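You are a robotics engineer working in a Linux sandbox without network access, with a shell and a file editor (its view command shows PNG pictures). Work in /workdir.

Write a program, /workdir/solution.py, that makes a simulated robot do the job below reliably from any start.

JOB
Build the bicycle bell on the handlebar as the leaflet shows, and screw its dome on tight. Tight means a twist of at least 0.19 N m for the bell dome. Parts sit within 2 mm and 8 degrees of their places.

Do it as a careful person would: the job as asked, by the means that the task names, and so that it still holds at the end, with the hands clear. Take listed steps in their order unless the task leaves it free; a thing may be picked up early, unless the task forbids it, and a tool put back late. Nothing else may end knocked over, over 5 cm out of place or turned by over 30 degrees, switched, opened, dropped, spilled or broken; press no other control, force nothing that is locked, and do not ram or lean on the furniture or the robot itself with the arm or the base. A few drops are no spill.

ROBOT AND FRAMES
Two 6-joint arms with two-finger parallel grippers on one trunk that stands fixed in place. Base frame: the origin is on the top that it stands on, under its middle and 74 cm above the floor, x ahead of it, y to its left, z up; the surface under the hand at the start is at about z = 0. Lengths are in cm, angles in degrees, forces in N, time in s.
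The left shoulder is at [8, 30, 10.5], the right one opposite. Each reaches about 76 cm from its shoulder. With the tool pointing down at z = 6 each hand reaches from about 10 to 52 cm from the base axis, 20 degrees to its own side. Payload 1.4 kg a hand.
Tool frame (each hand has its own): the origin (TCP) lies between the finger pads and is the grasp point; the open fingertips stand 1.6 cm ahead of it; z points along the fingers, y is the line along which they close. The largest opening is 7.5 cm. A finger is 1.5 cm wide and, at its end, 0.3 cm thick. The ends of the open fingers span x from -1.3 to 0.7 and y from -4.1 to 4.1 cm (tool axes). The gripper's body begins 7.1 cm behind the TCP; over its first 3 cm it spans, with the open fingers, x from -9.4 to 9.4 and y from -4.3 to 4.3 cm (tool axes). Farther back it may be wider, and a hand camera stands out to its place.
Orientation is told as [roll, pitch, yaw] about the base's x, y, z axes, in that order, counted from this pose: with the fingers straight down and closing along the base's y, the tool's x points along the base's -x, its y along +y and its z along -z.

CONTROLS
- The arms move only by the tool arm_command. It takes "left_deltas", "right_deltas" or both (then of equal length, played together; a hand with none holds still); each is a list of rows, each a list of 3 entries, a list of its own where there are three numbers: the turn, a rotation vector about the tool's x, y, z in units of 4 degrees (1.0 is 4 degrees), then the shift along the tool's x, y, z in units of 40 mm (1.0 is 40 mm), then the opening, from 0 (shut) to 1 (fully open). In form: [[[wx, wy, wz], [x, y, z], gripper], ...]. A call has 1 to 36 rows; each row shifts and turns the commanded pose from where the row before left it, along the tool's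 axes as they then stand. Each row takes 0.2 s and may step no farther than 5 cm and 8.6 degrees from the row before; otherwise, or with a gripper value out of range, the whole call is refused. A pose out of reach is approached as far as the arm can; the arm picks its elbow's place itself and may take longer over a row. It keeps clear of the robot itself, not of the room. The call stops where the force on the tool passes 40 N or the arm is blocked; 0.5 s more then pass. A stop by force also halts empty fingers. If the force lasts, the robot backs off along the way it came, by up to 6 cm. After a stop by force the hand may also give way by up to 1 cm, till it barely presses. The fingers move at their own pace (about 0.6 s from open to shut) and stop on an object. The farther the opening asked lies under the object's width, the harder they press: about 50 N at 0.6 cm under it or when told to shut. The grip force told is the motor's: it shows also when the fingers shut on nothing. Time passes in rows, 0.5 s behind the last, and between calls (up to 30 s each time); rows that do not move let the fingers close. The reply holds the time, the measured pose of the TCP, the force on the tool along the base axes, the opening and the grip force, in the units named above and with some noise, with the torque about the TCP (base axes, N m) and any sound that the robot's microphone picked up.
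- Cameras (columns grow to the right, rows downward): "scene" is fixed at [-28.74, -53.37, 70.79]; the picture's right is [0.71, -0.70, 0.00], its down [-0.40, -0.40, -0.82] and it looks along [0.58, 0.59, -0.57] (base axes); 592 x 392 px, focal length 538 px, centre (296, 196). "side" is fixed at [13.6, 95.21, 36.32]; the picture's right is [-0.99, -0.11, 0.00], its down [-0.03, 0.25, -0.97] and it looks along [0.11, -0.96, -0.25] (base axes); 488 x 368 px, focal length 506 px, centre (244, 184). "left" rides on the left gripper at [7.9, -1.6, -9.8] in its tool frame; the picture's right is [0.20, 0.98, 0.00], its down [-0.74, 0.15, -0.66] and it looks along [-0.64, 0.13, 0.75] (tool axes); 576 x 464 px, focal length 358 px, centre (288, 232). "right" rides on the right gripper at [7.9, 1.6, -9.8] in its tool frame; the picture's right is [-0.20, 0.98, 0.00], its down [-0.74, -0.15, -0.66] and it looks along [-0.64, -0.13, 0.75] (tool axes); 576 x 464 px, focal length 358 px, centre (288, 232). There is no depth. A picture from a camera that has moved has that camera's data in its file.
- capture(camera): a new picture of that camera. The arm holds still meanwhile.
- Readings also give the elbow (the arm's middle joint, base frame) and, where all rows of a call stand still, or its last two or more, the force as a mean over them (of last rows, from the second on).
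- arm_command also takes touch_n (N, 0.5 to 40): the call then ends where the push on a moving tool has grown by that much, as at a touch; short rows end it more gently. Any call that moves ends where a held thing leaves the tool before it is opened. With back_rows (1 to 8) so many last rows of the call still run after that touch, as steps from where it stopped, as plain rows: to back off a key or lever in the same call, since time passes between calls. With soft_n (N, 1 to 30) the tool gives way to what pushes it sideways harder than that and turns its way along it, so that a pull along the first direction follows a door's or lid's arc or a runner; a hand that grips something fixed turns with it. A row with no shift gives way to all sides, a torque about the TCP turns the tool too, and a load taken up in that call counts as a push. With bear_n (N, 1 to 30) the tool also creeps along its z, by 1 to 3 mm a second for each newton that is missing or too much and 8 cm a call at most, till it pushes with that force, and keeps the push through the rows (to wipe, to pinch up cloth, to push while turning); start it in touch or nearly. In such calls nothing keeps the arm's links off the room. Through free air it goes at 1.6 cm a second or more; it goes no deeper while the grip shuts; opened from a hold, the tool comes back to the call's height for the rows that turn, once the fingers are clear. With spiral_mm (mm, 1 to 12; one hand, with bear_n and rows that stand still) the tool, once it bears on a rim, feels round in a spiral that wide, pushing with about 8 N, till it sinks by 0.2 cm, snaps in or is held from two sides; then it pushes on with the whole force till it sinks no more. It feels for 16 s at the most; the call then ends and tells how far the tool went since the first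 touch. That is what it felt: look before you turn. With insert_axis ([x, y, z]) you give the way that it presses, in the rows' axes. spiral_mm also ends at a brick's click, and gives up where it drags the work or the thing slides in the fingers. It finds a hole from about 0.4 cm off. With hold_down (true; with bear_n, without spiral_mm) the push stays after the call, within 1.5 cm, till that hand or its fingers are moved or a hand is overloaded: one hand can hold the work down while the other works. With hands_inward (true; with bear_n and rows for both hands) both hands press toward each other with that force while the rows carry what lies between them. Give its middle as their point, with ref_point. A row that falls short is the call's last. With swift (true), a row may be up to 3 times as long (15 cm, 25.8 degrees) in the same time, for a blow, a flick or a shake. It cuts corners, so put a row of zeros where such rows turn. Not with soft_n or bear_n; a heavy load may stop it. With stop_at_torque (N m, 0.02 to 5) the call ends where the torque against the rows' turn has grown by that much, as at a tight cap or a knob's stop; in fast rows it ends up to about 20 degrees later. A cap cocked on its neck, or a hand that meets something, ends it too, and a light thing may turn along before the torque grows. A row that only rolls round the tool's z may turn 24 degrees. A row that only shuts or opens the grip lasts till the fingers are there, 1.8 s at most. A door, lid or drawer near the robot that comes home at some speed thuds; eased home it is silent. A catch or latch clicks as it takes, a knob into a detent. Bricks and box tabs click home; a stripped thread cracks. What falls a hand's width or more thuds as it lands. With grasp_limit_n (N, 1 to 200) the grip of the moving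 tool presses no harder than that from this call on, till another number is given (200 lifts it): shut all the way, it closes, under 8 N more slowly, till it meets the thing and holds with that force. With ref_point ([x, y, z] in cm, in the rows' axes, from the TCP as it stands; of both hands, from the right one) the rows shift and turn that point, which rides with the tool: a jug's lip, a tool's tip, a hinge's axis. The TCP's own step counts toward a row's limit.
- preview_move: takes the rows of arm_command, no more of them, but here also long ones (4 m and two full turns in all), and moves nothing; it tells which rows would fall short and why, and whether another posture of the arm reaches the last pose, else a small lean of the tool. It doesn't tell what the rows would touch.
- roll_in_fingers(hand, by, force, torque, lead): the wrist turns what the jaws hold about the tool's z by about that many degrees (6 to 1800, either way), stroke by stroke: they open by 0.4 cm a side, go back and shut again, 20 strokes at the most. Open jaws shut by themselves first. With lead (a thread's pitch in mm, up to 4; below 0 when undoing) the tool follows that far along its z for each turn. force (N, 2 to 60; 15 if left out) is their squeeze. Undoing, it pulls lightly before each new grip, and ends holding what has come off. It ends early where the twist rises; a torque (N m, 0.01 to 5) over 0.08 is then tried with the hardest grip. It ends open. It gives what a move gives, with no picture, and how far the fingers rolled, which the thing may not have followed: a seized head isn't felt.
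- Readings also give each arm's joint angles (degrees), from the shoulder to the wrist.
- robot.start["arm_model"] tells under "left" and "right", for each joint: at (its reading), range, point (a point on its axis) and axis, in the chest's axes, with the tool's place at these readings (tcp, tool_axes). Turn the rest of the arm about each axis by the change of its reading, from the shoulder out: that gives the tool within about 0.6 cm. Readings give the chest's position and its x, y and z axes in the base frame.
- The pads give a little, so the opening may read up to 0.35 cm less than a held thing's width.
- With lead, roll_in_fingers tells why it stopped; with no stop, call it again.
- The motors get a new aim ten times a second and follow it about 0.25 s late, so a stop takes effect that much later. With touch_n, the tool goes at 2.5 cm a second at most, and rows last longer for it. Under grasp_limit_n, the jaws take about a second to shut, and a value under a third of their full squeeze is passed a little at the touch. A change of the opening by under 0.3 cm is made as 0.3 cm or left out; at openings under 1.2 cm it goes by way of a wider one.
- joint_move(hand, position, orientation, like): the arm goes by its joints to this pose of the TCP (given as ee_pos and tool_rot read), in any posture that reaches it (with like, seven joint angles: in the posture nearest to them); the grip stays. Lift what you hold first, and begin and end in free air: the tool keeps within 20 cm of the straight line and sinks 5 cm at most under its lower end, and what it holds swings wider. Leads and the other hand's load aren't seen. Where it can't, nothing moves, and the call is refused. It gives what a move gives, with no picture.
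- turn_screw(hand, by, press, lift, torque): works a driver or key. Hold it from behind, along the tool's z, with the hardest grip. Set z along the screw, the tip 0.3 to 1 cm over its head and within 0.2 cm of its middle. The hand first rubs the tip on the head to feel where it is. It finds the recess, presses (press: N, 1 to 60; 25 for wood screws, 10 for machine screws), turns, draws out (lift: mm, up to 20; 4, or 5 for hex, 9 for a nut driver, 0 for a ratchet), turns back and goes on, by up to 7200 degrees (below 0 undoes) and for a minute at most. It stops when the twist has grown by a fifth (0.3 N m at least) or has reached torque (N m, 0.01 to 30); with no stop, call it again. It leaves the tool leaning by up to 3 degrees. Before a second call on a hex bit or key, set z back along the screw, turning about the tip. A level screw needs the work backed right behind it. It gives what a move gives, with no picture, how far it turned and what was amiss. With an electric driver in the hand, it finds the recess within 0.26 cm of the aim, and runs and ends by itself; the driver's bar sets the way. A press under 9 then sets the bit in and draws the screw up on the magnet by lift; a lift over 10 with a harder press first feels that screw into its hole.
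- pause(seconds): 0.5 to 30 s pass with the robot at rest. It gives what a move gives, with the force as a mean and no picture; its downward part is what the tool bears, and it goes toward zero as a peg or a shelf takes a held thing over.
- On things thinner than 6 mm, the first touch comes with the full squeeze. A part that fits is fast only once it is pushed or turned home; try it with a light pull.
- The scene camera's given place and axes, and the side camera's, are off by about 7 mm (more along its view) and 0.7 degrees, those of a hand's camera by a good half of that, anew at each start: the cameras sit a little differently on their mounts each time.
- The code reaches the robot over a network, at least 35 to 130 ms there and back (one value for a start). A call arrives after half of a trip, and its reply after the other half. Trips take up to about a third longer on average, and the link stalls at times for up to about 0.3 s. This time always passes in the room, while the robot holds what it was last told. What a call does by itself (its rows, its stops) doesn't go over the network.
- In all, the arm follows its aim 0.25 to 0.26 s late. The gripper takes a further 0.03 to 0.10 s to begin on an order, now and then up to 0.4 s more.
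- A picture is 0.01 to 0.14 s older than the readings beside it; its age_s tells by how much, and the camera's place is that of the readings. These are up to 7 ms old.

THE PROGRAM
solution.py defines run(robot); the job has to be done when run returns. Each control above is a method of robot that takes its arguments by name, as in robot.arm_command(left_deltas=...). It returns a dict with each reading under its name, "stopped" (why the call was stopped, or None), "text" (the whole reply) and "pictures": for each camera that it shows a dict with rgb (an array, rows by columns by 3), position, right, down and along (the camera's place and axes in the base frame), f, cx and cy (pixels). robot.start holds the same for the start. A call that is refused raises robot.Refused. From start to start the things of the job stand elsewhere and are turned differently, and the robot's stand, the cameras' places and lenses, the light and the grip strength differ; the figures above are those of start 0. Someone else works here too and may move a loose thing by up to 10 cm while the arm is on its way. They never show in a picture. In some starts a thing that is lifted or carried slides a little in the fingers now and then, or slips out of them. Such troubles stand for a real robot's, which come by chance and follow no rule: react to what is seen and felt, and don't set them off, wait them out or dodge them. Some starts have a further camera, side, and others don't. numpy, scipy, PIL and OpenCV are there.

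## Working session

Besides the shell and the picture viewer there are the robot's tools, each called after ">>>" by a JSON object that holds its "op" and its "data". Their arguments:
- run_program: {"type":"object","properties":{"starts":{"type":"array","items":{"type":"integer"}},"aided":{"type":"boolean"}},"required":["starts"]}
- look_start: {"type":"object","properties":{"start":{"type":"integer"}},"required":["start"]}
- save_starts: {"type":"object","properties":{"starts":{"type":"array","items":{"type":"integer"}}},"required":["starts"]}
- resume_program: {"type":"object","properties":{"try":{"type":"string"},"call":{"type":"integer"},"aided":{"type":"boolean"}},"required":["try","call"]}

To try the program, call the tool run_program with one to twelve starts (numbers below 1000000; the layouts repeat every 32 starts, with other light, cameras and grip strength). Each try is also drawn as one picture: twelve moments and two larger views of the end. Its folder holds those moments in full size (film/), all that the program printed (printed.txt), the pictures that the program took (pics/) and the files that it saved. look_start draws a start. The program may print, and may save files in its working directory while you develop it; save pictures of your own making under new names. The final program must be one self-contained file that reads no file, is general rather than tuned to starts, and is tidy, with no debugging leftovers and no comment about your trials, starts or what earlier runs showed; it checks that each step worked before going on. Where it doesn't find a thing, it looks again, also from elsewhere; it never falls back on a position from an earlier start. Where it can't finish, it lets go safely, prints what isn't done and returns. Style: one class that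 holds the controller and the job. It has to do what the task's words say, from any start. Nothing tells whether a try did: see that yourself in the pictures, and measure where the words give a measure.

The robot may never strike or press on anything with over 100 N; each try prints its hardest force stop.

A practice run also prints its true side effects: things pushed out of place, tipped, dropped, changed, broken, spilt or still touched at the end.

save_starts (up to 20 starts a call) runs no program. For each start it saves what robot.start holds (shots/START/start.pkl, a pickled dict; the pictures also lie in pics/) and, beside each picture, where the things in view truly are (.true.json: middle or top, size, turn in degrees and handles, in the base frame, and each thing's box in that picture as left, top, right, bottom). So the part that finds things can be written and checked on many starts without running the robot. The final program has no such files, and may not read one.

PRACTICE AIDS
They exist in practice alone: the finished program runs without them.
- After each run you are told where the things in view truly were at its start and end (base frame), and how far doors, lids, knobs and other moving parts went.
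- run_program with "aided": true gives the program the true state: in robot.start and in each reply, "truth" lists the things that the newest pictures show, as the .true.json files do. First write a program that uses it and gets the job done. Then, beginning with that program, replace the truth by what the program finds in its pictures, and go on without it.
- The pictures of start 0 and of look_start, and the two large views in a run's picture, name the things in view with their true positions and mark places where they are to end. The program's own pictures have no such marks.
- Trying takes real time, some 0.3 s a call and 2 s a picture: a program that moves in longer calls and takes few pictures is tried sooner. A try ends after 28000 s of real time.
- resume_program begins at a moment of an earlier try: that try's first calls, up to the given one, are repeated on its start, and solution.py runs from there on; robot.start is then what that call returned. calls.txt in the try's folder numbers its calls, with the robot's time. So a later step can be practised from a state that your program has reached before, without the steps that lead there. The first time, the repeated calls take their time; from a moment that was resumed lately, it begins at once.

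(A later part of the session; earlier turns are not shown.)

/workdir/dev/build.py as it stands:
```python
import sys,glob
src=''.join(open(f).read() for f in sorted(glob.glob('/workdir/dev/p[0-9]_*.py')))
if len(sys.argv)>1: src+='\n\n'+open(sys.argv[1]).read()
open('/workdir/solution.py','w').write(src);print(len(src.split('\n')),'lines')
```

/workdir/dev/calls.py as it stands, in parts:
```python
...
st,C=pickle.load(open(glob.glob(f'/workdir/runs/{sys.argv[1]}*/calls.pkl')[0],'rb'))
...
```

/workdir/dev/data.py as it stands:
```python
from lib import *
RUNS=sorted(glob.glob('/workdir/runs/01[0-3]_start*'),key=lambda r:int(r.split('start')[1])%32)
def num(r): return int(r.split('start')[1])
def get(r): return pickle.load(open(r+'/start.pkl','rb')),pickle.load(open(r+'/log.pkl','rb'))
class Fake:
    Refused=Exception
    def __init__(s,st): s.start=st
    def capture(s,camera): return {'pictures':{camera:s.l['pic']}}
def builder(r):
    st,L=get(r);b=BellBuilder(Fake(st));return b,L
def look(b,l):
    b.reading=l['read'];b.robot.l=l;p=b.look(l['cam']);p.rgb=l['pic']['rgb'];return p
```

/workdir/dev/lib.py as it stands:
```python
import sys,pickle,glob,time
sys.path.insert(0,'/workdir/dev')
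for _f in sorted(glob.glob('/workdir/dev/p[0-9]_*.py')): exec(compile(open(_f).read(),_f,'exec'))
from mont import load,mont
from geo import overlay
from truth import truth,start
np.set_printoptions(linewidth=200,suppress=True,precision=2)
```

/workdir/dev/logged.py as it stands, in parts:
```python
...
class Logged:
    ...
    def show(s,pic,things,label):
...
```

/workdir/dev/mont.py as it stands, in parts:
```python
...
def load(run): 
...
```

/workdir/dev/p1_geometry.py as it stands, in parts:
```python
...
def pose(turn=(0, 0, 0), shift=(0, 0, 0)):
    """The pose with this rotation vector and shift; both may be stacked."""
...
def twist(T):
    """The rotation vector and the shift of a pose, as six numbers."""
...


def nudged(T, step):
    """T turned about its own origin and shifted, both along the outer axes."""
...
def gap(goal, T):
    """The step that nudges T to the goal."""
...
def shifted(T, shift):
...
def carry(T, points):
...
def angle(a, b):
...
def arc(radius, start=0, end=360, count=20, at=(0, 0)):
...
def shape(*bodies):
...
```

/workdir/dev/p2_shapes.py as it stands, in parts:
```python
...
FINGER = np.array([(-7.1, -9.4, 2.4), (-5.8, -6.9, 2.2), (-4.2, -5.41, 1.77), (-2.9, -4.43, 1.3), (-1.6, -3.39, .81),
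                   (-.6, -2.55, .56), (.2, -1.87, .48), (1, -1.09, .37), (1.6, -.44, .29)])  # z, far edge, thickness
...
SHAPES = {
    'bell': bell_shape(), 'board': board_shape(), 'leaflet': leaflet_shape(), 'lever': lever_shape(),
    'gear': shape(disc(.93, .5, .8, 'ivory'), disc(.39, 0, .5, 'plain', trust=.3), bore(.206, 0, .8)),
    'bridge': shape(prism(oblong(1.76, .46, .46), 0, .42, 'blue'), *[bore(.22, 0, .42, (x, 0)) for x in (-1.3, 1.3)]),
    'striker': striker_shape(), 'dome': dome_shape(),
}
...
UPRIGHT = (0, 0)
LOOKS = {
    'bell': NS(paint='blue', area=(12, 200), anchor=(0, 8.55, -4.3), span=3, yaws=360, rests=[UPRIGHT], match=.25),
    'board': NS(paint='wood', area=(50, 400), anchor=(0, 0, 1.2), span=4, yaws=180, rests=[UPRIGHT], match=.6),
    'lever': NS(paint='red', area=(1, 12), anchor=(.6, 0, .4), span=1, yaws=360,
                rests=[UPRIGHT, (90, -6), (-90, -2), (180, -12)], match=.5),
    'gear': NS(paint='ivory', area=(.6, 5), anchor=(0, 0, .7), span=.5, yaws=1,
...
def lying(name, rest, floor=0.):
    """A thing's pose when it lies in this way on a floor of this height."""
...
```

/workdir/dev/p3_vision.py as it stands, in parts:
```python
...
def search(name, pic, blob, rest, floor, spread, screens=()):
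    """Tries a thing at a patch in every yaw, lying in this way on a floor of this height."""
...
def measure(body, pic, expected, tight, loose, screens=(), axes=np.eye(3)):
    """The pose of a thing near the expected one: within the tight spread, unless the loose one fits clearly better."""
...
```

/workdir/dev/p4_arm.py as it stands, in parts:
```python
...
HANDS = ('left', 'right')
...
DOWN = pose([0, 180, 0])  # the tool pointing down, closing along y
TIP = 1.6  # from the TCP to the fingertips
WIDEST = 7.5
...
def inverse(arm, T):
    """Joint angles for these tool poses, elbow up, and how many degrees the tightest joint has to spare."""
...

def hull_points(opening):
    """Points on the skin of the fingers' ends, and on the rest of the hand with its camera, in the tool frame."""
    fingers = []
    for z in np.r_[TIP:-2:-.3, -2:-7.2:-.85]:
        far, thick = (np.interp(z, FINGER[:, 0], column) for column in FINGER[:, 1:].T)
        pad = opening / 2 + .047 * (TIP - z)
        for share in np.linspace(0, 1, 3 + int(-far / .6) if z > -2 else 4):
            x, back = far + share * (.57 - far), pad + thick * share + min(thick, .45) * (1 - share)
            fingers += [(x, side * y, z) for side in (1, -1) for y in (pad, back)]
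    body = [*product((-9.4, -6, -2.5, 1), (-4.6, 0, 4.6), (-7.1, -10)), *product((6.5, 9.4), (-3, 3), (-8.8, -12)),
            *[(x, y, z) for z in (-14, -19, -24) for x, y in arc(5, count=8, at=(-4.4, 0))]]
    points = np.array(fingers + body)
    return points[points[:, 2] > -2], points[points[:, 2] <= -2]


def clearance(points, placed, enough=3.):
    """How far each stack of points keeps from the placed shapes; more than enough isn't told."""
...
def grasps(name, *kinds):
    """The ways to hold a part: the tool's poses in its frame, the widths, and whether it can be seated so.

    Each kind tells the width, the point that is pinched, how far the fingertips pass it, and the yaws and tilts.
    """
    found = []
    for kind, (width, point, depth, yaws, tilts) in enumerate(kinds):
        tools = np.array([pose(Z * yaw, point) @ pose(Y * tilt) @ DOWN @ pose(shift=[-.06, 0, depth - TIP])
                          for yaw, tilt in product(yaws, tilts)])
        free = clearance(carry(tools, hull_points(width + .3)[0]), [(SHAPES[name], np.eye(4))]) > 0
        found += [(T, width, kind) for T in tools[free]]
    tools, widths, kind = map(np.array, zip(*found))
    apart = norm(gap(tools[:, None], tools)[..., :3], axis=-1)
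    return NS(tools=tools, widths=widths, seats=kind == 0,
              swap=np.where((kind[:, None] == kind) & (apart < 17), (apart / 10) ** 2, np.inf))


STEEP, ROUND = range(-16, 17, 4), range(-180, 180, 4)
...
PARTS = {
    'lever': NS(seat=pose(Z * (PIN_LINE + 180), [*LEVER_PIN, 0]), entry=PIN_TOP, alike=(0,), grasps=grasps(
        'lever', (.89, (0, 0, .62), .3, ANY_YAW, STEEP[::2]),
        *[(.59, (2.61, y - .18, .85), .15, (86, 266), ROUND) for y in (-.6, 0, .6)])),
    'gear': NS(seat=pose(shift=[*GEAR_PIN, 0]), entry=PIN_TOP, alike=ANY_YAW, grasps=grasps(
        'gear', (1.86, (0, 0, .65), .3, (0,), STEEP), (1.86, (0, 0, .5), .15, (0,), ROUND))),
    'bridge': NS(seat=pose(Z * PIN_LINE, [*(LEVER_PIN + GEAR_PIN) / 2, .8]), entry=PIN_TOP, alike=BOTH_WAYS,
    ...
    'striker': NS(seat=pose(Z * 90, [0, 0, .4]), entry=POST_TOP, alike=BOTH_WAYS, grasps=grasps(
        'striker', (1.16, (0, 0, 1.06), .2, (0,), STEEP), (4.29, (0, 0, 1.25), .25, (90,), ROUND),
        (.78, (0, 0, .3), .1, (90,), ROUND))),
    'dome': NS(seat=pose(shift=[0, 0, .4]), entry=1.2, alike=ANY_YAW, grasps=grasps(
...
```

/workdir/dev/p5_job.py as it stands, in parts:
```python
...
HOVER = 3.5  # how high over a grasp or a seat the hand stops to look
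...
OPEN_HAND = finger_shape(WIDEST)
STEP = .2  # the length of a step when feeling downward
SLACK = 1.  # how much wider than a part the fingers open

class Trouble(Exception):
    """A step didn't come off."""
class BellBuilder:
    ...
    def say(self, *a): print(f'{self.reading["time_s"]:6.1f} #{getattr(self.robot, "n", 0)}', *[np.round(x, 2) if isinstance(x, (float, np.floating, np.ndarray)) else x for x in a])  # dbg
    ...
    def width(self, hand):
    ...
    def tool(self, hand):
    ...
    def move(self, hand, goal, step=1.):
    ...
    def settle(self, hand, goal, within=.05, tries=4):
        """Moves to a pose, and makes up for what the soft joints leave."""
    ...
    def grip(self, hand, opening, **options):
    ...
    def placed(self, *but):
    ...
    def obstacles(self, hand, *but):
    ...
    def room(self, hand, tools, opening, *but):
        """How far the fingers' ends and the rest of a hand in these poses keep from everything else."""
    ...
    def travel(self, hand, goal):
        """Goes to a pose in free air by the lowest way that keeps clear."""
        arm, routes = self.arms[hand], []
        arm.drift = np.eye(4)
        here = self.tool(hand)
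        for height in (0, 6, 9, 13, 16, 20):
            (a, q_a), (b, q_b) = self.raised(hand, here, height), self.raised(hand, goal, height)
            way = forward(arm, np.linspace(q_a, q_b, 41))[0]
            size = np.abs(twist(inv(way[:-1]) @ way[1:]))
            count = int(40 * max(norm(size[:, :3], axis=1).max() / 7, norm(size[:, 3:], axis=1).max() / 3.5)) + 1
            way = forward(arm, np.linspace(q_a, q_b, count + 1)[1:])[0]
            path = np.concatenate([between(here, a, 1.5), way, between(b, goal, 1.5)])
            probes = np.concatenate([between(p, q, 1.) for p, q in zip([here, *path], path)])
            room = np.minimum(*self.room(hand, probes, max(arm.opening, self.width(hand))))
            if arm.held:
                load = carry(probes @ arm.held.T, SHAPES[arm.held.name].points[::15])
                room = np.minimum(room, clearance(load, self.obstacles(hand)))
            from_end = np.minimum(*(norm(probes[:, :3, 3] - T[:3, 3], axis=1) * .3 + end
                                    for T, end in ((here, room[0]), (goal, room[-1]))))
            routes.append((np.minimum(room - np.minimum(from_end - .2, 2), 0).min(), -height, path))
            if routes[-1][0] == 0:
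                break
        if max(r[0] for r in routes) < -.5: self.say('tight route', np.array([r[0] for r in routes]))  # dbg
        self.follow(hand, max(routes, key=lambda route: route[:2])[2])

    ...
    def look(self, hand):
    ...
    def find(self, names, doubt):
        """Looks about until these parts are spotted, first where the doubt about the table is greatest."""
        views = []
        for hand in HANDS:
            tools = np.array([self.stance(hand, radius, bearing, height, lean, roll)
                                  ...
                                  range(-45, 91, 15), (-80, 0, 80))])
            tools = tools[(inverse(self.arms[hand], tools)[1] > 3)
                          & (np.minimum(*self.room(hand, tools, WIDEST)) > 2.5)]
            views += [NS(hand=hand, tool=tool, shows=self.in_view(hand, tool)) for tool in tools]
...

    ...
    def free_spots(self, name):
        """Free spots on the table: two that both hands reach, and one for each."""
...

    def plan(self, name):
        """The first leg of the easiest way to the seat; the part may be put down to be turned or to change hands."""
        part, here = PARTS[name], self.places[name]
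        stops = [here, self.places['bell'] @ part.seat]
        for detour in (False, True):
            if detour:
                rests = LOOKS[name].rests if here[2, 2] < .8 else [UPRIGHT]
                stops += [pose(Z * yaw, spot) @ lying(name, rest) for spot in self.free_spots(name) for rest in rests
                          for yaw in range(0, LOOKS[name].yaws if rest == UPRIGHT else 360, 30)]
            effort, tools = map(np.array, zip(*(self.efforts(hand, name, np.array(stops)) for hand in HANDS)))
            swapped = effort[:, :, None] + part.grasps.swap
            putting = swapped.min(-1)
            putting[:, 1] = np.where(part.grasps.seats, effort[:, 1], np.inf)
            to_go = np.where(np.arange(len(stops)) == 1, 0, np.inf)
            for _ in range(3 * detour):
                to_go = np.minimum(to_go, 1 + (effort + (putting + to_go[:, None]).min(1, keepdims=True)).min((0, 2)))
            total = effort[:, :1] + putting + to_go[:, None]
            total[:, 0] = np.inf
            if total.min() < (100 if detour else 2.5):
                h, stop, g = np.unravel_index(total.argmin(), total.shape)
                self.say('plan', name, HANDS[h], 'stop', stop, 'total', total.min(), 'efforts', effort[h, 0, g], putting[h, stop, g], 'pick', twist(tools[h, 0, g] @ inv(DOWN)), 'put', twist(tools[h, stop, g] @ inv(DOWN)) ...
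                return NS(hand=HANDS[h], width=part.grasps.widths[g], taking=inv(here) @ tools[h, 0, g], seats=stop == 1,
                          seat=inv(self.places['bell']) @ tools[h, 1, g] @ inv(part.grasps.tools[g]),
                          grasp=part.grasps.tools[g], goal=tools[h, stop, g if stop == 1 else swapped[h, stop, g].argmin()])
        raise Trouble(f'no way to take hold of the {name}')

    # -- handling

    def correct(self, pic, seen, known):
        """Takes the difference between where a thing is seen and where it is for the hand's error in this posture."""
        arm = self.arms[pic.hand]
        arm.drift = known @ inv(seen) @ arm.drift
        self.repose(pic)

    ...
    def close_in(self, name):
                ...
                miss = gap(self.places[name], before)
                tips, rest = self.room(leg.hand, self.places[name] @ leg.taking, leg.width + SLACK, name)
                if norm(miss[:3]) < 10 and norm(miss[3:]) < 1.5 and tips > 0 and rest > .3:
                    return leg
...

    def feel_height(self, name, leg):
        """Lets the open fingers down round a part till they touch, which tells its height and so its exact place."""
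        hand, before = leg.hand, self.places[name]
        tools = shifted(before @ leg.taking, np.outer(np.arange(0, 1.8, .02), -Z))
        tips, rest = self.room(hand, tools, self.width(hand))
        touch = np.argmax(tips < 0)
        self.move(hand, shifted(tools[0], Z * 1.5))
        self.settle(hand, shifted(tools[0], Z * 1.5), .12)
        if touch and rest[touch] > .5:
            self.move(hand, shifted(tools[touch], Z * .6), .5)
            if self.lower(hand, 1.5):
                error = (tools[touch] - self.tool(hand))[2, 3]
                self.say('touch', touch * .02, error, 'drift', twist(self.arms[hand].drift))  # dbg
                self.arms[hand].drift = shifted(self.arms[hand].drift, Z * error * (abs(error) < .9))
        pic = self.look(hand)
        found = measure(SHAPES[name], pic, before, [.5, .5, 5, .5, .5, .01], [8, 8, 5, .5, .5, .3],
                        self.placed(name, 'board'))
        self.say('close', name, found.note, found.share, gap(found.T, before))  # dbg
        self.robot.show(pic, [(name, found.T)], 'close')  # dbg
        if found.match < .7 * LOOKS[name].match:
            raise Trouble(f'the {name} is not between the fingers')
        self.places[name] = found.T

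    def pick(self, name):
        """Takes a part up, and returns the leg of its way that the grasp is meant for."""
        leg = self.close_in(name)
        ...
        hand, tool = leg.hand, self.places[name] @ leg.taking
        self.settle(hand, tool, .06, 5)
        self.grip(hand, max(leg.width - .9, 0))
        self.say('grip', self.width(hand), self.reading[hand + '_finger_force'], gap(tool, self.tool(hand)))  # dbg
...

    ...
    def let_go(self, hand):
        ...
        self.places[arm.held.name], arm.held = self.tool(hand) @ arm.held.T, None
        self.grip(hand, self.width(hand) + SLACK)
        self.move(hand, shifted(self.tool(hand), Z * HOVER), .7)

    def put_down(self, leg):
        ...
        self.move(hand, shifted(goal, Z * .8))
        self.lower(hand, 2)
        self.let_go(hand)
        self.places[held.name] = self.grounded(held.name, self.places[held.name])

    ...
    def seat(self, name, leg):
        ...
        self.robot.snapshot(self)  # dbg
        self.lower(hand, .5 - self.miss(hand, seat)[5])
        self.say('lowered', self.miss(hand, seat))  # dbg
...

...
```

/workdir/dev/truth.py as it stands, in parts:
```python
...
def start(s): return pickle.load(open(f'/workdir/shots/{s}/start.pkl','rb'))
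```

View /workdir/runs/018_start59/show0.png

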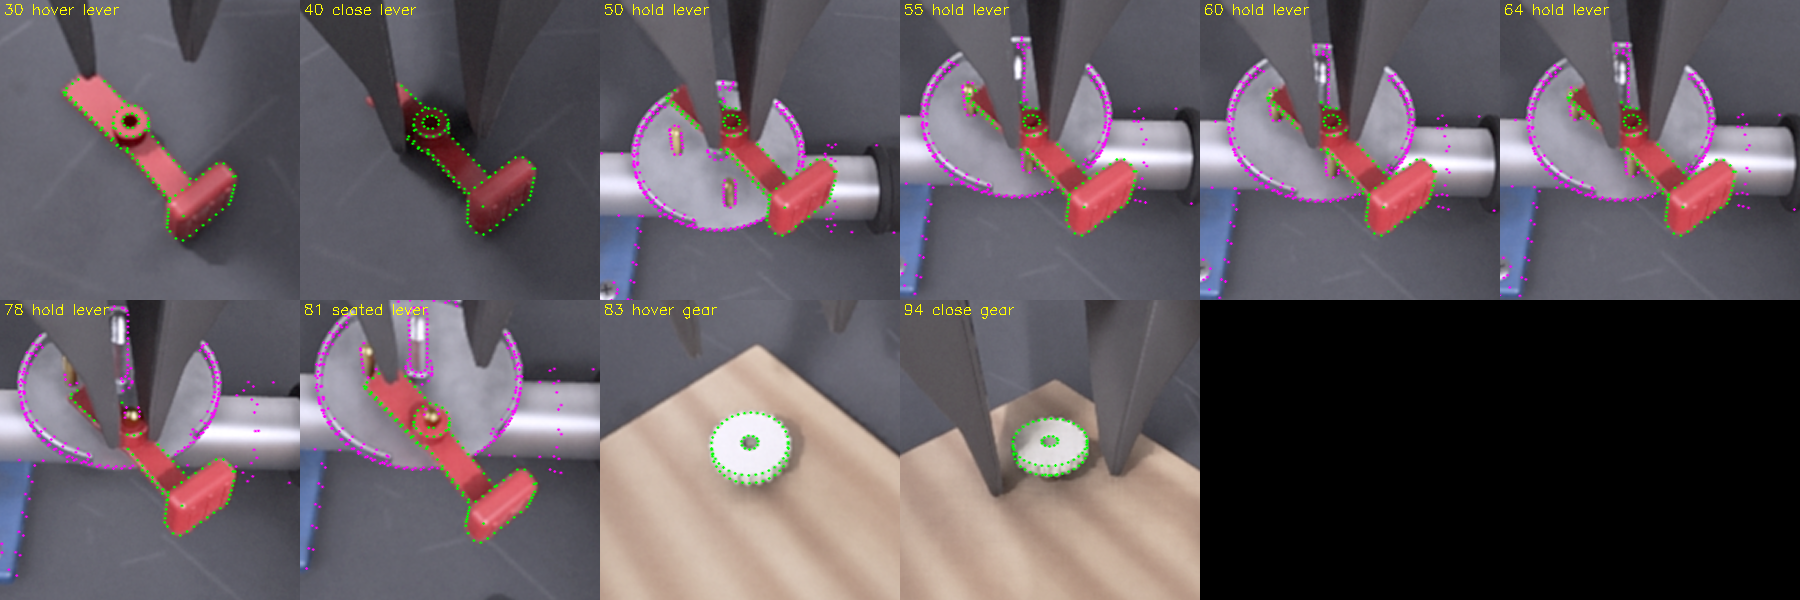

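```bash
cd /workdir/dev; cat > w5.py <<'E'
from data import *
for r in RUNS:
    st,L=get(r);F=np.array([l['read'][l['cam']+'_force']+l['read'][l['cam']+'_wrist_torque'] for l in L if l['cam'] in HANDS])
    print(num(r),len(F),np.abs(F).max(0),F[:,2].mean().round(1),end=' | ' if num(r)%2==0 else '\n')
E
python w5.py
```

```text
32 14 [1.1  1.1  1.6  0.05 0.04 0.05] -0.3 | 0 14 [1.1  1.7  1.3  0.04 0.04 0.04] 0.3 | 33 14 [1.4  0.7  1.4  0.05 0.07 0.04] 0.0
34 14 [1.5  1.3  1.4  0.04 0.05 0.04] 0.1 | 35 14 [2.   2.   1.2  0.06 0.03 0.07] -0.3
36 14 [1.1  1.3  1.4  0.04 0.06 0.05] 0.2 | 37 14 [1.2  1.8  1.5  0.04 0.06 0.02] -0.0
38 14 [1.7  1.3  1.2  0.04 0.05 0.03] 0.1 | 39 14 [1.   1.1  1.3  0.04 0.04 0.03] -0.3
40 14 [1.1  1.3  2.1  0.05 0.07 0.04] 0.0 | 41 14 [2.4  1.5  1.   0.05 0.05 0.03] 0.0
42 14 [2.   1.2  1.   0.04 0.03 0.04] -0.2 | 43 14 [2.   1.1  2.2  0.05 0.04 0.04] 0.1
44 14 [1.2  1.4  1.6  0.05 0.04 0.05] -0.5 | 13 14 [2.   1.6  1.7  0.03 0.04 0.07] -0.4
46 14 [0.7  1.2  2.   0.06 0.04 0.02] -0.1 | 47 14 [1.5  2.3  1.2  0.06 0.05 0.03] 0.1
48 14 [0.7  1.5  1.   0.04 0.03 0.05] -0.2 | 49 14 [2.4  2.2  2.   0.08 0.05 0.05] -0.2
50 14 [1.1  1.1  1.2  0.05 0.05 0.04] 0.2 | 51 14 [2.6  1.5  0.7  0.04 0.04 0.05] -0.1
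52 14 [1.3  1.   1.1  0.06 0.04 0.06] -0.1 | 53 14 [1.9  1.6  1.3  0.07 0.04 0.06] -0.2
54 14 [0.9  1.2  1.5  0.03 0.04 0.04] -0.2 | 55 14 [1.5  1.8  1.3  0.04 0.07 0.04] -0.2
56 14 [1.1  2.   1.6  0.04 0.06 0.03] -0.1 | 57 14 [1.8  2.   1.3  0.03 0.04 0.04] -0.2
58 14 [1.7  1.6  1.5  0.06 0.07 0.05] -0.4 | 59 14 [1.4  1.1  1.6  0.04 0.04 0.04] -0.2
60 14 [0.8  0.9  1.   0.03 0.04 0.05] -0.2 | 61 14 [2.2  1.7  1.3  0.02 0.05 0.03] -0.1
62 14 [1.1  2.1  1.6  0.06 0.04 0.04] 0.0 | 63 14 [2.1  1.8  1.6  0.07 0.05 0.05] -0.2
```

```bash
cd /workdir/dev; cat > ed.py <<'E'
"""edit helpers: meth(name,text) replaces/adds a method in p5, sub(file,old,new)"""
import re,glob
def path(k): return glob.glob(f'/workdir/dev/p{k}_*.py')[0]
def sub(k,old,new,count=1):
    s=open(path(k)).read();assert old in s,('missing',old);open(path(k),'w').write(s.replace(old,new) if count==0 else s.replace(old,new,count))
def span(s,name,ind):
    m=re.search(rf'^{ind}def {name}\(',s,re.M)
    if not m: return None
    n=re.search(rf'\n\n+(?={ind}(def |# -- )|\S)',s[m.start():])
    return m.start(),m.start()+(n.start() if n else len(s)-m.start())
def meth(text,after=None,k=5):
    text=text.strip('\n');ind=text[:len(text)-len(text.lstrip())];name=re.search(r'def (\w+)',text).group(1)
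    s=open(path(k)).read();sp=span(s,name,ind)
    if sp: s=s[:sp[0]]+text+s[sp[1]:]
    else: e=span(s,after,ind)[1];s=s[:e]+('\n\n' if ind else '\n\n\n')+text+s[e:]
    open(path(k),'w').write(s)
def drop(name,k=5,ind='    '):
    s=open(path(k)).read();a,b=span(s,name,ind);open(path(k),'w').write(s[:a].rstrip('\n')+s[b:])
E
python - <<'E'
from ed import *
meth('''
    def lower(self, hand, goal, past=0.):
        """Comes down onto a pose, or so far past it, in small steps; the joints stick if they have to reverse.

        Where the hand bears on something first, it eases off, and True is returned.
        """
        pull, lag = np.zeros(6), 0
        log = []  # dbg
        while lag < 2:
            here = self.tool(hand)
            miss = gap(goal, here)
            if miss[5] > past - .05:
                self.say('lower free', miss, np.array(log).T)  # dbg
                return False
            step = np.clip(pull + miss / 2, -PULL, PULL) - pull
            pull, step[5] = pull + step, max(.6 * (miss[5] - past) - .04, -STEP)
            self.move(hand, nudged(here, step))
            sunk = (here - self.tool(hand))[2, 3]
            lag -= step[5] + sunk
            log.append((sunk, self.reading[hand + '_force'][2]))  # dbg
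            if sunk < .06 and self.reading[hand + '_force'][2] > 3.5:
                break
        self.say('lower bears', gap(goal, self.tool(hand)), np.array(log).T)  # dbg
        self.move(hand, shifted(self.tool(hand), Z * (lag - .1)))
        return True
''')
sub(5,"STEP = .2  # the length of a step when feeling downward\n","STEP = .22  # the length of a step when feeling downward\nPULL = np.array([1, 1, 1, .25, .25, 0])  # how far the command is led aside meanwhile, at the most\n")
meth('''
    def feel_height(self, name, leg):
        """Lets the open fingers down round a part till they touch, which tells its height and so its exact place."""
        hand, before = leg.hand, self.places[name]
        tools = shifted(before @ leg.taking, np.outer(np.arange(0, 1.8, .02), -Z))
        tips, rest = self.room(hand, tools, self.width(hand), name)
        touch = np.argmax(tips < 0)
        beside = clearance(carry(tools[touch], hull_points(self.width(hand))[0]), [(SHAPES[name], before)])
        self.move(hand, shifted(tools[0], Z * 1.5))
        if touch and rest[touch] > .5 and beside > .25:
            self.move(hand, shifted(tools[touch], Z * .7), .5)
            if self.lower(hand, tools[touch], .9):
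                error = (tools[touch] - self.tool(hand))[2, 3]
                self.say('touch', touch * .02, error, 'drift', twist(self.arms[hand].drift))  # dbg
                self.arms[hand].drift = shifted(self.arms[hand].drift, Z * error * (abs(error) < .9))
            self.move(hand, shifted(tools[0], Z * 1.3), .5)
        pic = self.look(hand)
        found = measure(SHAPES[name], pic, before, [.5, .5, 5, .5, .5, .01], [8, 8, 5, .5, .5, .3],
                        self.placed(name, 'board'))
        self.say('close', name, found.note, found.share, gap(found.T, before))  # dbg
        self.robot.show(pic, [(name, found.T)], 'close')  # dbg
        if found.match < .7 * LOOKS[name].match:
            raise Trouble(f'the {name} is not between the fingers')
        self.places[name] = found.T
''')
sub(5,"        self.settle(hand, tool, .06, 5)\n","        self.move(hand, shifted(tool, Z * .6))\n        self.lower(hand, tool)\n")
sub(5,"        self.lower(hand, 2)\n","        self.lower(hand, goal, 1.)\n")
sub(5,"self.lower(hand, .5 - self.miss(hand, seat)[5])","self.lower(hand, self.places['bell'] @ seat @ inv(self.arms[hand].held.T), .5)")
sub(4,"(1.86, (0, 0, .65), .3,","(1.86, (0, 0, .65), .35,")
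sub(4,"'striker', (1.16, (0, 0, 1.06), .2, (0,), STEEP), (4.29, (0, 0, 1.25), .25, (90,), ROUND),\n        (.78, (0, 0, .3), .1, (90,), ROUND))),","'striker', (4.29, (0, 0, 1.29), .4, (90,), STEEP), (4.29, (0, 0, 1.25), .25, (90,), ROUND),\n        (1.16, (0, 0, 1.06), .3, (0,), STEEP), (.78, (0, 0, .3), .1, (90,), ROUND))),")
E
python build.py
```

```text
1146 lines
```

>>> {"op": "run_program", "data": {"starts": [59]}}

```text
start 59: the program crashed; ended at 107 s after 57 calls; force stops 0; side effects: bell lever is still touched; picture: runs/019_start59/film.png
truly, at the start (base frame, cm): thumb lever middle [17.1, -10.4, 0.7], turned 62.0 degrees; gear middle [18.9, 16.0, 2.0], turned -74.0 degrees; bridge middle [15.4, 7.2, 2.2], turned -74.0 degrees; striker middle [24.8, -12.8, 0.7], turned 109.0 degrees; bell dome middle [40.1, -24.8, 1.3], turned 9.0 degrees; bell leaflet middle [56.6, 11.6, 13.3], turned -84.0 degrees; bell parts board middle [17.1, 11.4, 1.1], turned -74.0 degrees
truly, at the end (base frame, cm): thumb lever middle [28.1, -11.7, 8.8], turned -90.0 degrees; gear middle [18.9, 16.0, 2.0], turned -74.0 degrees; bridge middle [15.4, 7.2, 2.2], turned -74.0 degrees; striker middle [24.8, -12.8, 0.7], turned 109.0 degrees; bell dome middle [40.1, -24.8, 1.3], turned 9.0 degrees; bell parts board middle [17.1, 11.4, 1.1], turned -74.0 degrees; bell leaflet middle [56.6, 11.6, 13.3], turned -84.0 degrees

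  53.4 #28 spotted gear 0.77 1.0 [ 0.55 -0.23  0.04 18.97 15.89  1.88]
  53.4 #28 spotted lever 0.81 0.68 [ -0.11  -0.38  11.43  15.66 -10.77  -0.09]
  53.4 #28 spotted dome 0.64 0.76 [  1.61  -0.5    3.73  39.28 -25.47  -0.39]
  53.4 #28 plan lever right stop 1 total 0.64 efforts 0.23 0.41 pick [ -0.     0.   161.43  15.66 -10.64   1.92] put [  0.     0.    11.41  28.   -11.89   9.22]
  63.2 #30 hover lever [ 0.69  0.69  1.69  0.71  0.29  0.   -0.    0.02] 0.97 [ 0.43  0.65  1.25 -0.05  0.05  0.01]
  64.8 #32 close lever [ 0.67  0.69  2.47  0.52  0.23 -0.01  0.01 -0.01] 0.9 [ 0.23  0.17 -0.05  0.01 -0.01 -0.  ]
  71.1 #39 lower bears [-0.03  0.03  0.1   0.01  0.   -0.05] [[0.22 0.29 0.08 0.   0.01 0.01]
 [0.5  0.2  1.6  2.2  1.7  3.6 ]]
  73.0 #41 grip 0.73 55.9 [-0.06 -0.06  0.2  -0.04  0.06 -0.11]
  81.0 #45 anchor bell 0.64 0.72 [-0.29 -0.2  -0.07 -0.08  0.13 -0.08]
  81.0 #45 hold lever [ 0.68  0.7   0.13  1.01 -0.39  0.04 -0.02 -0.1 ] [-0.14 -0.59  3.81  0.11 -0.    0.01]
  81.0 #45 line up 3.3 [-0.64  0.31  3.82  0.04  0.08 -0.2 ]
  82.3 #47 anchor bell 0.64 0.73 [ 0.21 -0.03  0.18 -0.03  0.03  0.01]
  82.3 #47 hold lever [ 0.67  0.68  0.3   0.2   0.08  0.02  0.   -0.05] [-0.07 -0.05  0.25 -0.01 -0.01  0.  ]
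  82.3 #47 line up 3.3 [ 0.13 -0.37  0.96 -0.11  0.11  0.1 ]
  84.1 #49 anchor bell 0.6 0.72 [-0.04 -0.09 -0.12  0.03  0.    0.01]
  84.1 #49 hold lever [ 0.67  0.67 -0.01  0.39 -0.19  0.01 -0.01 -0.02] [ 0.1   0.77  0.49  0.03 -0.02  0.  ]
  84.1 #49 line up 1.53 [ 0.53 -0.83  0.71  0.01  0.04 -0.01]
  88.8 #54 lower bears [-0.02  0.23  0.   -0.09  0.03 -0.73] [[0.31 0.26 0.01 0.22 0.01]
 [0.5  0.4  2.6  4.7  6.2 ]]
  89.6 #55 lowered [-0.02  0.23 -0.1  -0.07  0.   -0.75]
 106.8 #56 spiral [ 0.7   1.02  0.2  -0.08 -0.07 -0.65] [ 1.  -2.5  6.2]
 106.8 #57 hold lever [ 0.68  0.68 -0.27  0.08 -0.13 -0.02 -0.    0.02] [ 0.05  0.45  1.    0.   -0.   -0.  ]
Traceback (most recent call last):
  File "solution.py", line 1144, in run
    BellBuilder(robot).build()  # dedent
    ~~~~~~~~~~~~~~~~~~~~~~~~^^
  File "solution.py", line 1136, in build
    self.seat(name, leg)
    ~~~~~~~~~^^^^^^^^^^^
  File "solution.py", line 1118, in seat
    assert self.miss(hand, seat)[5] > -.6  # dbg
           ^^^^^^^^^^^^^^^^^^^^^^^^^^^^^^
AssertionError
```

View /workdir/runs/019_start59/show0.png

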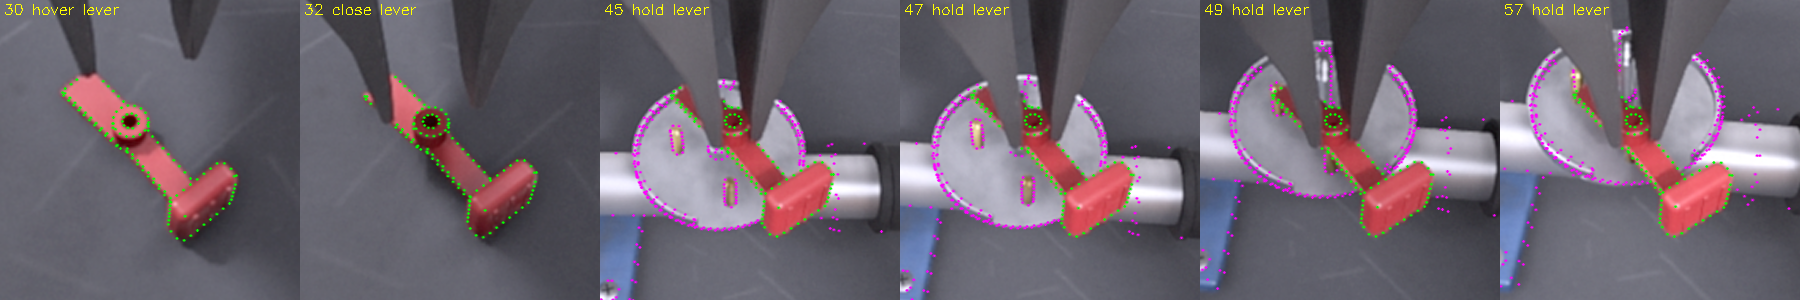

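```bash
cd /workdir/dev; python calls.py 019 48 57 | cut -c1-220; python -c "
import pickle;st,C=pickle.load(open('/workdir/runs/019_start59/calls.pkl','rb'));print(C[55][2]['text'][-900:]);print(C[55][2].keys())"
```

```text
48 arm_ r 3 [0.09 0.07 1.66] {} 84.1 [ 28.35 -10.6   10.91] [ 2.2 -0.8 15.1] F [0.3 0.4 0.7] T [-0.02 -0.01  0.  ] 0.73 55.9 
49 capture right
50 arm_ r 1 [-0.    0.    0.21] {} 85.4 [ 28.3 -10.6  10.6] [ 2.2 -1.1 15.7] F [0.2 0.3 0.5] T [ 0.   -0.02 -0.02] 0.73 56.0 
51 arm_ r 1 [-0.03 -0.    0.21] {} 86.3 [ 28.37 -10.58  10.35] [ 2.4 -1.7 15.9] F [ 0.8 -0.1  0.4] T [ 0.   -0.01 -0.03] 0.73 55.9 
52 arm_ r 1 [ 0.01 -0.01  0.21] {} 87.1 [ 28.45 -10.58  10.34] [ 2.4 -1.9 15.8] F [2.2 0.6 2.6] T [-0.04  0.03 -0.02] 0.73 56.7 
53 arm_ r 1 [0.05 0.01 0.21] {} 87.9 [ 28.39 -10.55  10.12] [ 2.3 -2.  15.9] F [ 0.1 -0.1  4.7] T [ 0.01 -0.11  0.06] 0.73 55.7 
54 arm_ r 1 [ 0.02 -0.02  0.21] {} 88.8 [ 28.43 -10.6   10.11] [ 2.4 -2.  15.8] F [0.3 1.  6.2] T [-0.01 -0.06 -0.02] 0.73 56.0 
55 arm_ r 1 [-0.01  0.   -0.2 ] {} 89.6 [ 28.4  -10.58  10.13] [ 2.4 -2.  15.9] F [1.5 1.  2.3] T [0.03 0.03 0.02] 0.73 56.1 
56 arm_ r 2 [0 0 0] {'bear_n': 6, 'spiral_mm': 2.5} 106.8 [ 28.37 -10.47  10.03] [ 1.5 -2.5 15.6] F [ 1.  -2.5  6.2] T [-0.02 -0.11 -0.05] 0.7 55.8 
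57 capture right
time_s: 106.8
left_ee_pos: [22.34, 34.48, 13.9]
left_tool_rot: [-0.2, 0.4, 14.7]
left_force: [0.6, 0.0, 0.7]
left_mean force: [0.19, 0.07, 0.07]
left_wrist_torque: [0.03, 0.05, 0.04]
left_gripper_width: 7.51
left_finger_force: 0.0
left_joint angles: [-15.4, -12.4, 0.0, 112.5, 80.3, 89.8, -0.7]
left_elbow: [2.5, 29.01, 36.28]
right_ee_pos: [28.37, -10.47, 10.03]
right_tool_rot: [1.5, -2.5, 15.6]
right_force: [1.0, -2.5, 6.2]
right_mean force: [0.04, -0.9, 6.71]
right_wrist_torque: [-0.02, -0.11, -0.05]
right_gripper_width: 0.7
right_finger_force: 55.8
right_joint angles: [37.7, 11.7, 0.0, 96.9, 68.5, 89.6, 22.1]
right_elbow: [11.81, -25.51, 36.41]
right joints allow a turn about the tool's z of: [100.0, -150.0]
the right tool went since the first touch: [0.0, 0.02, -0.03]
chest position: [0.0, 0.0, 10.51]
chest axes: [[1.0, 0.0, 0.0001], [0.0, 1.0, 0.0], [-0.0001, 0.0, 1.0]]
dict_keys(['stopped', 'text', 'time_s', 'left_ee_pos', 'left_tool_rot', 'left_force', 'left_mean force', 'left_wrist_torque', 'left_gripper_width', 'left_finger_force', 'left_joint angles', 'left_elbow', 'right_ee_pos', 'right_tool_rot', 'right_force', 'right_mean force', 'right_wrist_torque', 'right_gripper_width', 'right_finger_force', 'right_joint angles', 'right_elbow', "right joints allow a turn about the tool's z of", 'the right tool went since the first touch', 'chest position', 'chest axes', 'pictures'])
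```

```bash
cd /workdir/dev; python - <<'E'
from ed import *
meth('''
def hull_points(opening):
    """Points on the skin of the hand with its camera, in the tool frame."""
    fingers = []
    for z in np.r_[TIP:-2:-.3, -2:-7.2:-.85]:
        far, thick = (np.interp(z, FINGER[:, 0], column) for column in FINGER[:, 1:].T)
        pad = opening / 2 + .047 * (TIP - z)
        for share in np.linspace(0, 1, 3 + int(-far / .4) if z > -2 else 4):
            x, back = far + share * (.57 - far), pad + thick * share + min(thick, .45) * (1 - share)
            fingers += [(x, side * y, z) for side in (1, -1) for y in (pad, back)]
    body = [*product((-9.4, -6, -2.5, 1), (-4.6, 0, 4.6), (-7.1, -10)), *product((6.5, 9.4), (-3, 3), (-8.8, -12)),
            *[(x, y, z) for z in (-14, -19, -24) for x, y in arc(5, count=8, at=(-4.4, 0))]]
    return np.array(fingers + body)
''',k=4)
meth('''
def clearance(points, placed, enough=3., margin=0.):
    """How far each stack of points keeps from the placed shapes, beyond its margins; more than enough isn't told."""
    least = np.full(points.shape[:-1], float(enough))
    for body, T in placed:
        local = carry(inv(T), points)
        for solid in body.solids:
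            near = ((local > solid.corners.min(0) - enough) & (local < solid.corners.max(0) + enough)).all(-1)
            least[near] = np.minimum(least[near], (local[near] @ solid.normals.T - solid.offsets).max(-1))
    return (least - margin).min(-1)
''',k=4)
sub(4,"hull_points(width + .3)[0])","hull_points(width + .3))")
sub(4,"(.89, (0, 0, .62), .3,","(.89, (0, 0, .62), .24,")
meth('''
    def room(self, hand, tools, opening, *but, enough=3.):
        """How far a hand in these poses keeps from everything else, beyond a margin that grows from the fingertips."""
        points = hull_points(opening)
        margin = np.interp(TIP - points[:, 2], (0, 1, 3, 8), (0, .2, .25, .7))
        return clearance(carry(tools, points), self.obstacles(hand, *but), enough, margin)
''')
sub(5,"np.minimum(*self.room(hand, probes, max(arm.opening, self.width(hand))))","self.room(hand, probes, max(arm.opening, self.width(hand)))")
sub(5,"""            tools = tools[(inverse(self.arms[hand], tools)[1] > 3)
                          & (np.minimum(*self.room(hand, tools, WIDEST)) > 2.5)]""","""            tools = tools[(inverse(self.arms[hand], tools)[1] > 3) & (self.room(hand, tools, WIDEST) > 2)]""")
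meth('''
    def efforts(self, hand, name, poses, slacks):
        """How awkward each grasp is on a part in each of these poses, and the tool poses that go with them."""
        part, arm = PARTS[name], self.arms[hand]
        tools = (poses[:, None] @ pose(np.outer(part.alike, Z)))[:, :, None] @ part.grasps.tools
        tilt, effort = angle(tools[..., :3, 2], -Z), np.full(tools.shape[:3], np.inf)
        for width in set(part.grasps.widths):
            k = (tilt < 50) & (part.grasps.widths == width) & (norm(tools[..., :3, 3] - arm.foot, axis=-1) < 60)
            if k.any():
                spare = np.minimum(inverse(arm, tools[k])[1], inverse(arm, shifted(tools[k], Z * HOVER))[1])
                k[k], spare = spare > 2, spare[spare > 2]
                room = np.min([self.room(hand, tools[k], width + slack, name, enough=1.2) for slack in slacks], 0)
                effort[k] = 2 / spare + (tilt[k] / 35) ** 2 + np.exp(np.minimum(-room / .1, 20))
        best = effort.argmin(1)[:, None]
        return np.take_along_axis(effort, best, 1)[:, 0], np.take_along_axis(tools, best[..., None, None], 1)[:, 0]
''')
meth('''
    def plan(self, name):
        """The first leg of the easiest way to the seat; the part may be put down to be turned or to change hands."""
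        part, here = PARTS[name], self.places[name]

        def rate(poses, *slacks):
            return [np.array(both) for both in zip(*(self.efforts(hand, name, np.array(poses), slacks) for hand in HANDS))]

        stops = [rate([here], SLACK), rate([self.places['bell'] @ part.seat], 0, RELEASE)]
        for detour in (False, True):
            if detour:
                rests = LOOKS[name].rests if here[2, 2] < .8 else [UPRIGHT]
                stops.append(rate([pose(Z * yaw, spot) @ lying(name, rest) for spot in self.free_spots(name)
                                   for rest in rests
                                   for yaw in range(0, LOOKS[name].yaws if rest == UPRIGHT else 360, 30)], SLACK))
            effort, tools = (np.concatenate(rated, 1) for rated in zip(*stops))
            swapped = effort[:, :, None] + part.grasps.swap
            putting = swapped.min(-1)
            putting[:, 1] = np.where(part.grasps.seats, effort[:, 1], np.inf)
            to_go = np.where(np.arange(effort.shape[1]) == 1, 0, np.inf)
            for _ in range(3 * detour):
                to_go = np.minimum(to_go, 1 + (effort + (putting + to_go[:, None]).min(1, keepdims=True)).min((0, 2)))
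            total = effort[:, :1] + putting + to_go[:, None]
            total[:, 0] = np.inf
            if total.min() < (100 if detour else 2.5):
                h, stop, g = np.unravel_index(total.argmin(), total.shape)
                self.say('plan', name, HANDS[h], 'stop', stop, 'total', total.min(), 'efforts', effort[h, 0, g], putting[h, stop, g], 'pick', twist(tools[h, 0, g] @ inv(DOWN)), 'put', twist(tools[h, stop, g] @ inv(DOWN)))  # dbg
                return NS(hand=HANDS[h], width=part.grasps.widths[g], grasp=part.grasps.tools[g], seats=stop == 1,
                          taking=inv(here) @ tools[h, 0, g],
                          seat=inv(self.places['bell']) @ tools[h, 1, g] @ inv(part.grasps.tools[g]),
                          goal=tools[h, stop, swapped[h, stop, g].argmin()])
        raise Trouble(f'no way to take hold of the {name}')
''')
sub(5,"SLACK = 1.  # how much wider than a part the fingers open","SLACK, RELEASE = 1., .45  # how much wider than a part the fingers open to take it and to leave it")
sub(5,"""                tips, rest = self.room(leg.hand, self.places[name] @ leg.taking, leg.width + SLACK, name)
                if norm(miss[:3]) < 10 and norm(miss[3:]) < 1.5 and tips > 0 and rest > .3:""","""                room = self.room(leg.hand, self.places[name] @ leg.taking, leg.width + SLACK, name)
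                if norm(miss[:3]) < 10 and norm(miss[3:]) < 1.5 and room > -.1:""")
sub(5,"""        tips, rest = self.room(hand, tools, self.width(hand), name)
        touch = np.argmax(tips < 0)
        beside = clearance(carry(tools[touch], hull_points(self.width(hand))[0]), [(SHAPES[name], before)])
""","""        points = hull_points(self.width(hand))
        tips = carry(tools, points[points[:, 2] == TIP])
        touch = np.argmax(clearance(tips, self.obstacles(hand, name)) < 0)
        beside = clearance(carry(tools[touch], points), [(SHAPES[name], before)])
""")
sub(5,"if touch and rest[touch] > .5 and beside > .25:","if touch and self.room(hand, shifted(tools[touch], Z * .2), self.width(hand), name) > .1 and beside > .25:")
sub(5,"self.grip(hand, self.width(hand) + SLACK)","self.grip(hand, self.width(hand) + .15 + RELEASE)")
E
cat t12.py; python build.py
```

```text
from t8 import *
for r in RUNS[int(sys.argv[1])::2]:
    if len(sys.argv)>2 and str(num(r)) not in sys.argv[2].split(','): continue
    b,P=cal(r);t=time.time();print(' '*10,'==',num(r),twist(b.places['bell'])[2:5].round(0))
    say=b.say;b.say=lambda *a:None
    for p in P:
        if p.tag=='survey':
            for n in PARTS:
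                if n not in b.places: b.spot(n,p)
    b.say=say;print(' '*10,'spot',round(time.time()-t),[n for n in PARTS if n not in b.places]);pickle.dump(b.places,open(f'cal/places{num(r)}.pkl','wb'))
    for n in PARTS:
        if n not in b.places: continue
        t=time.time()
        try: b.plan(n)
        except Trouble as e: print(' '*10,e,twist(b.places[n]),b.efforts('right',n,np.array([b.places[n],b.places['bell']@PARTS[n].seat]))[0].min(1),b.efforts('left',n,np.array([b.places[n],b.places['bell']@PARTS[n].seat]))[0].min(1))
        b.places[n]=b.places['bell']@PARTS[n].seat
        if time.time()-t>4: print(' '*10,'took',round(time.time()-t))
1151 lines
```

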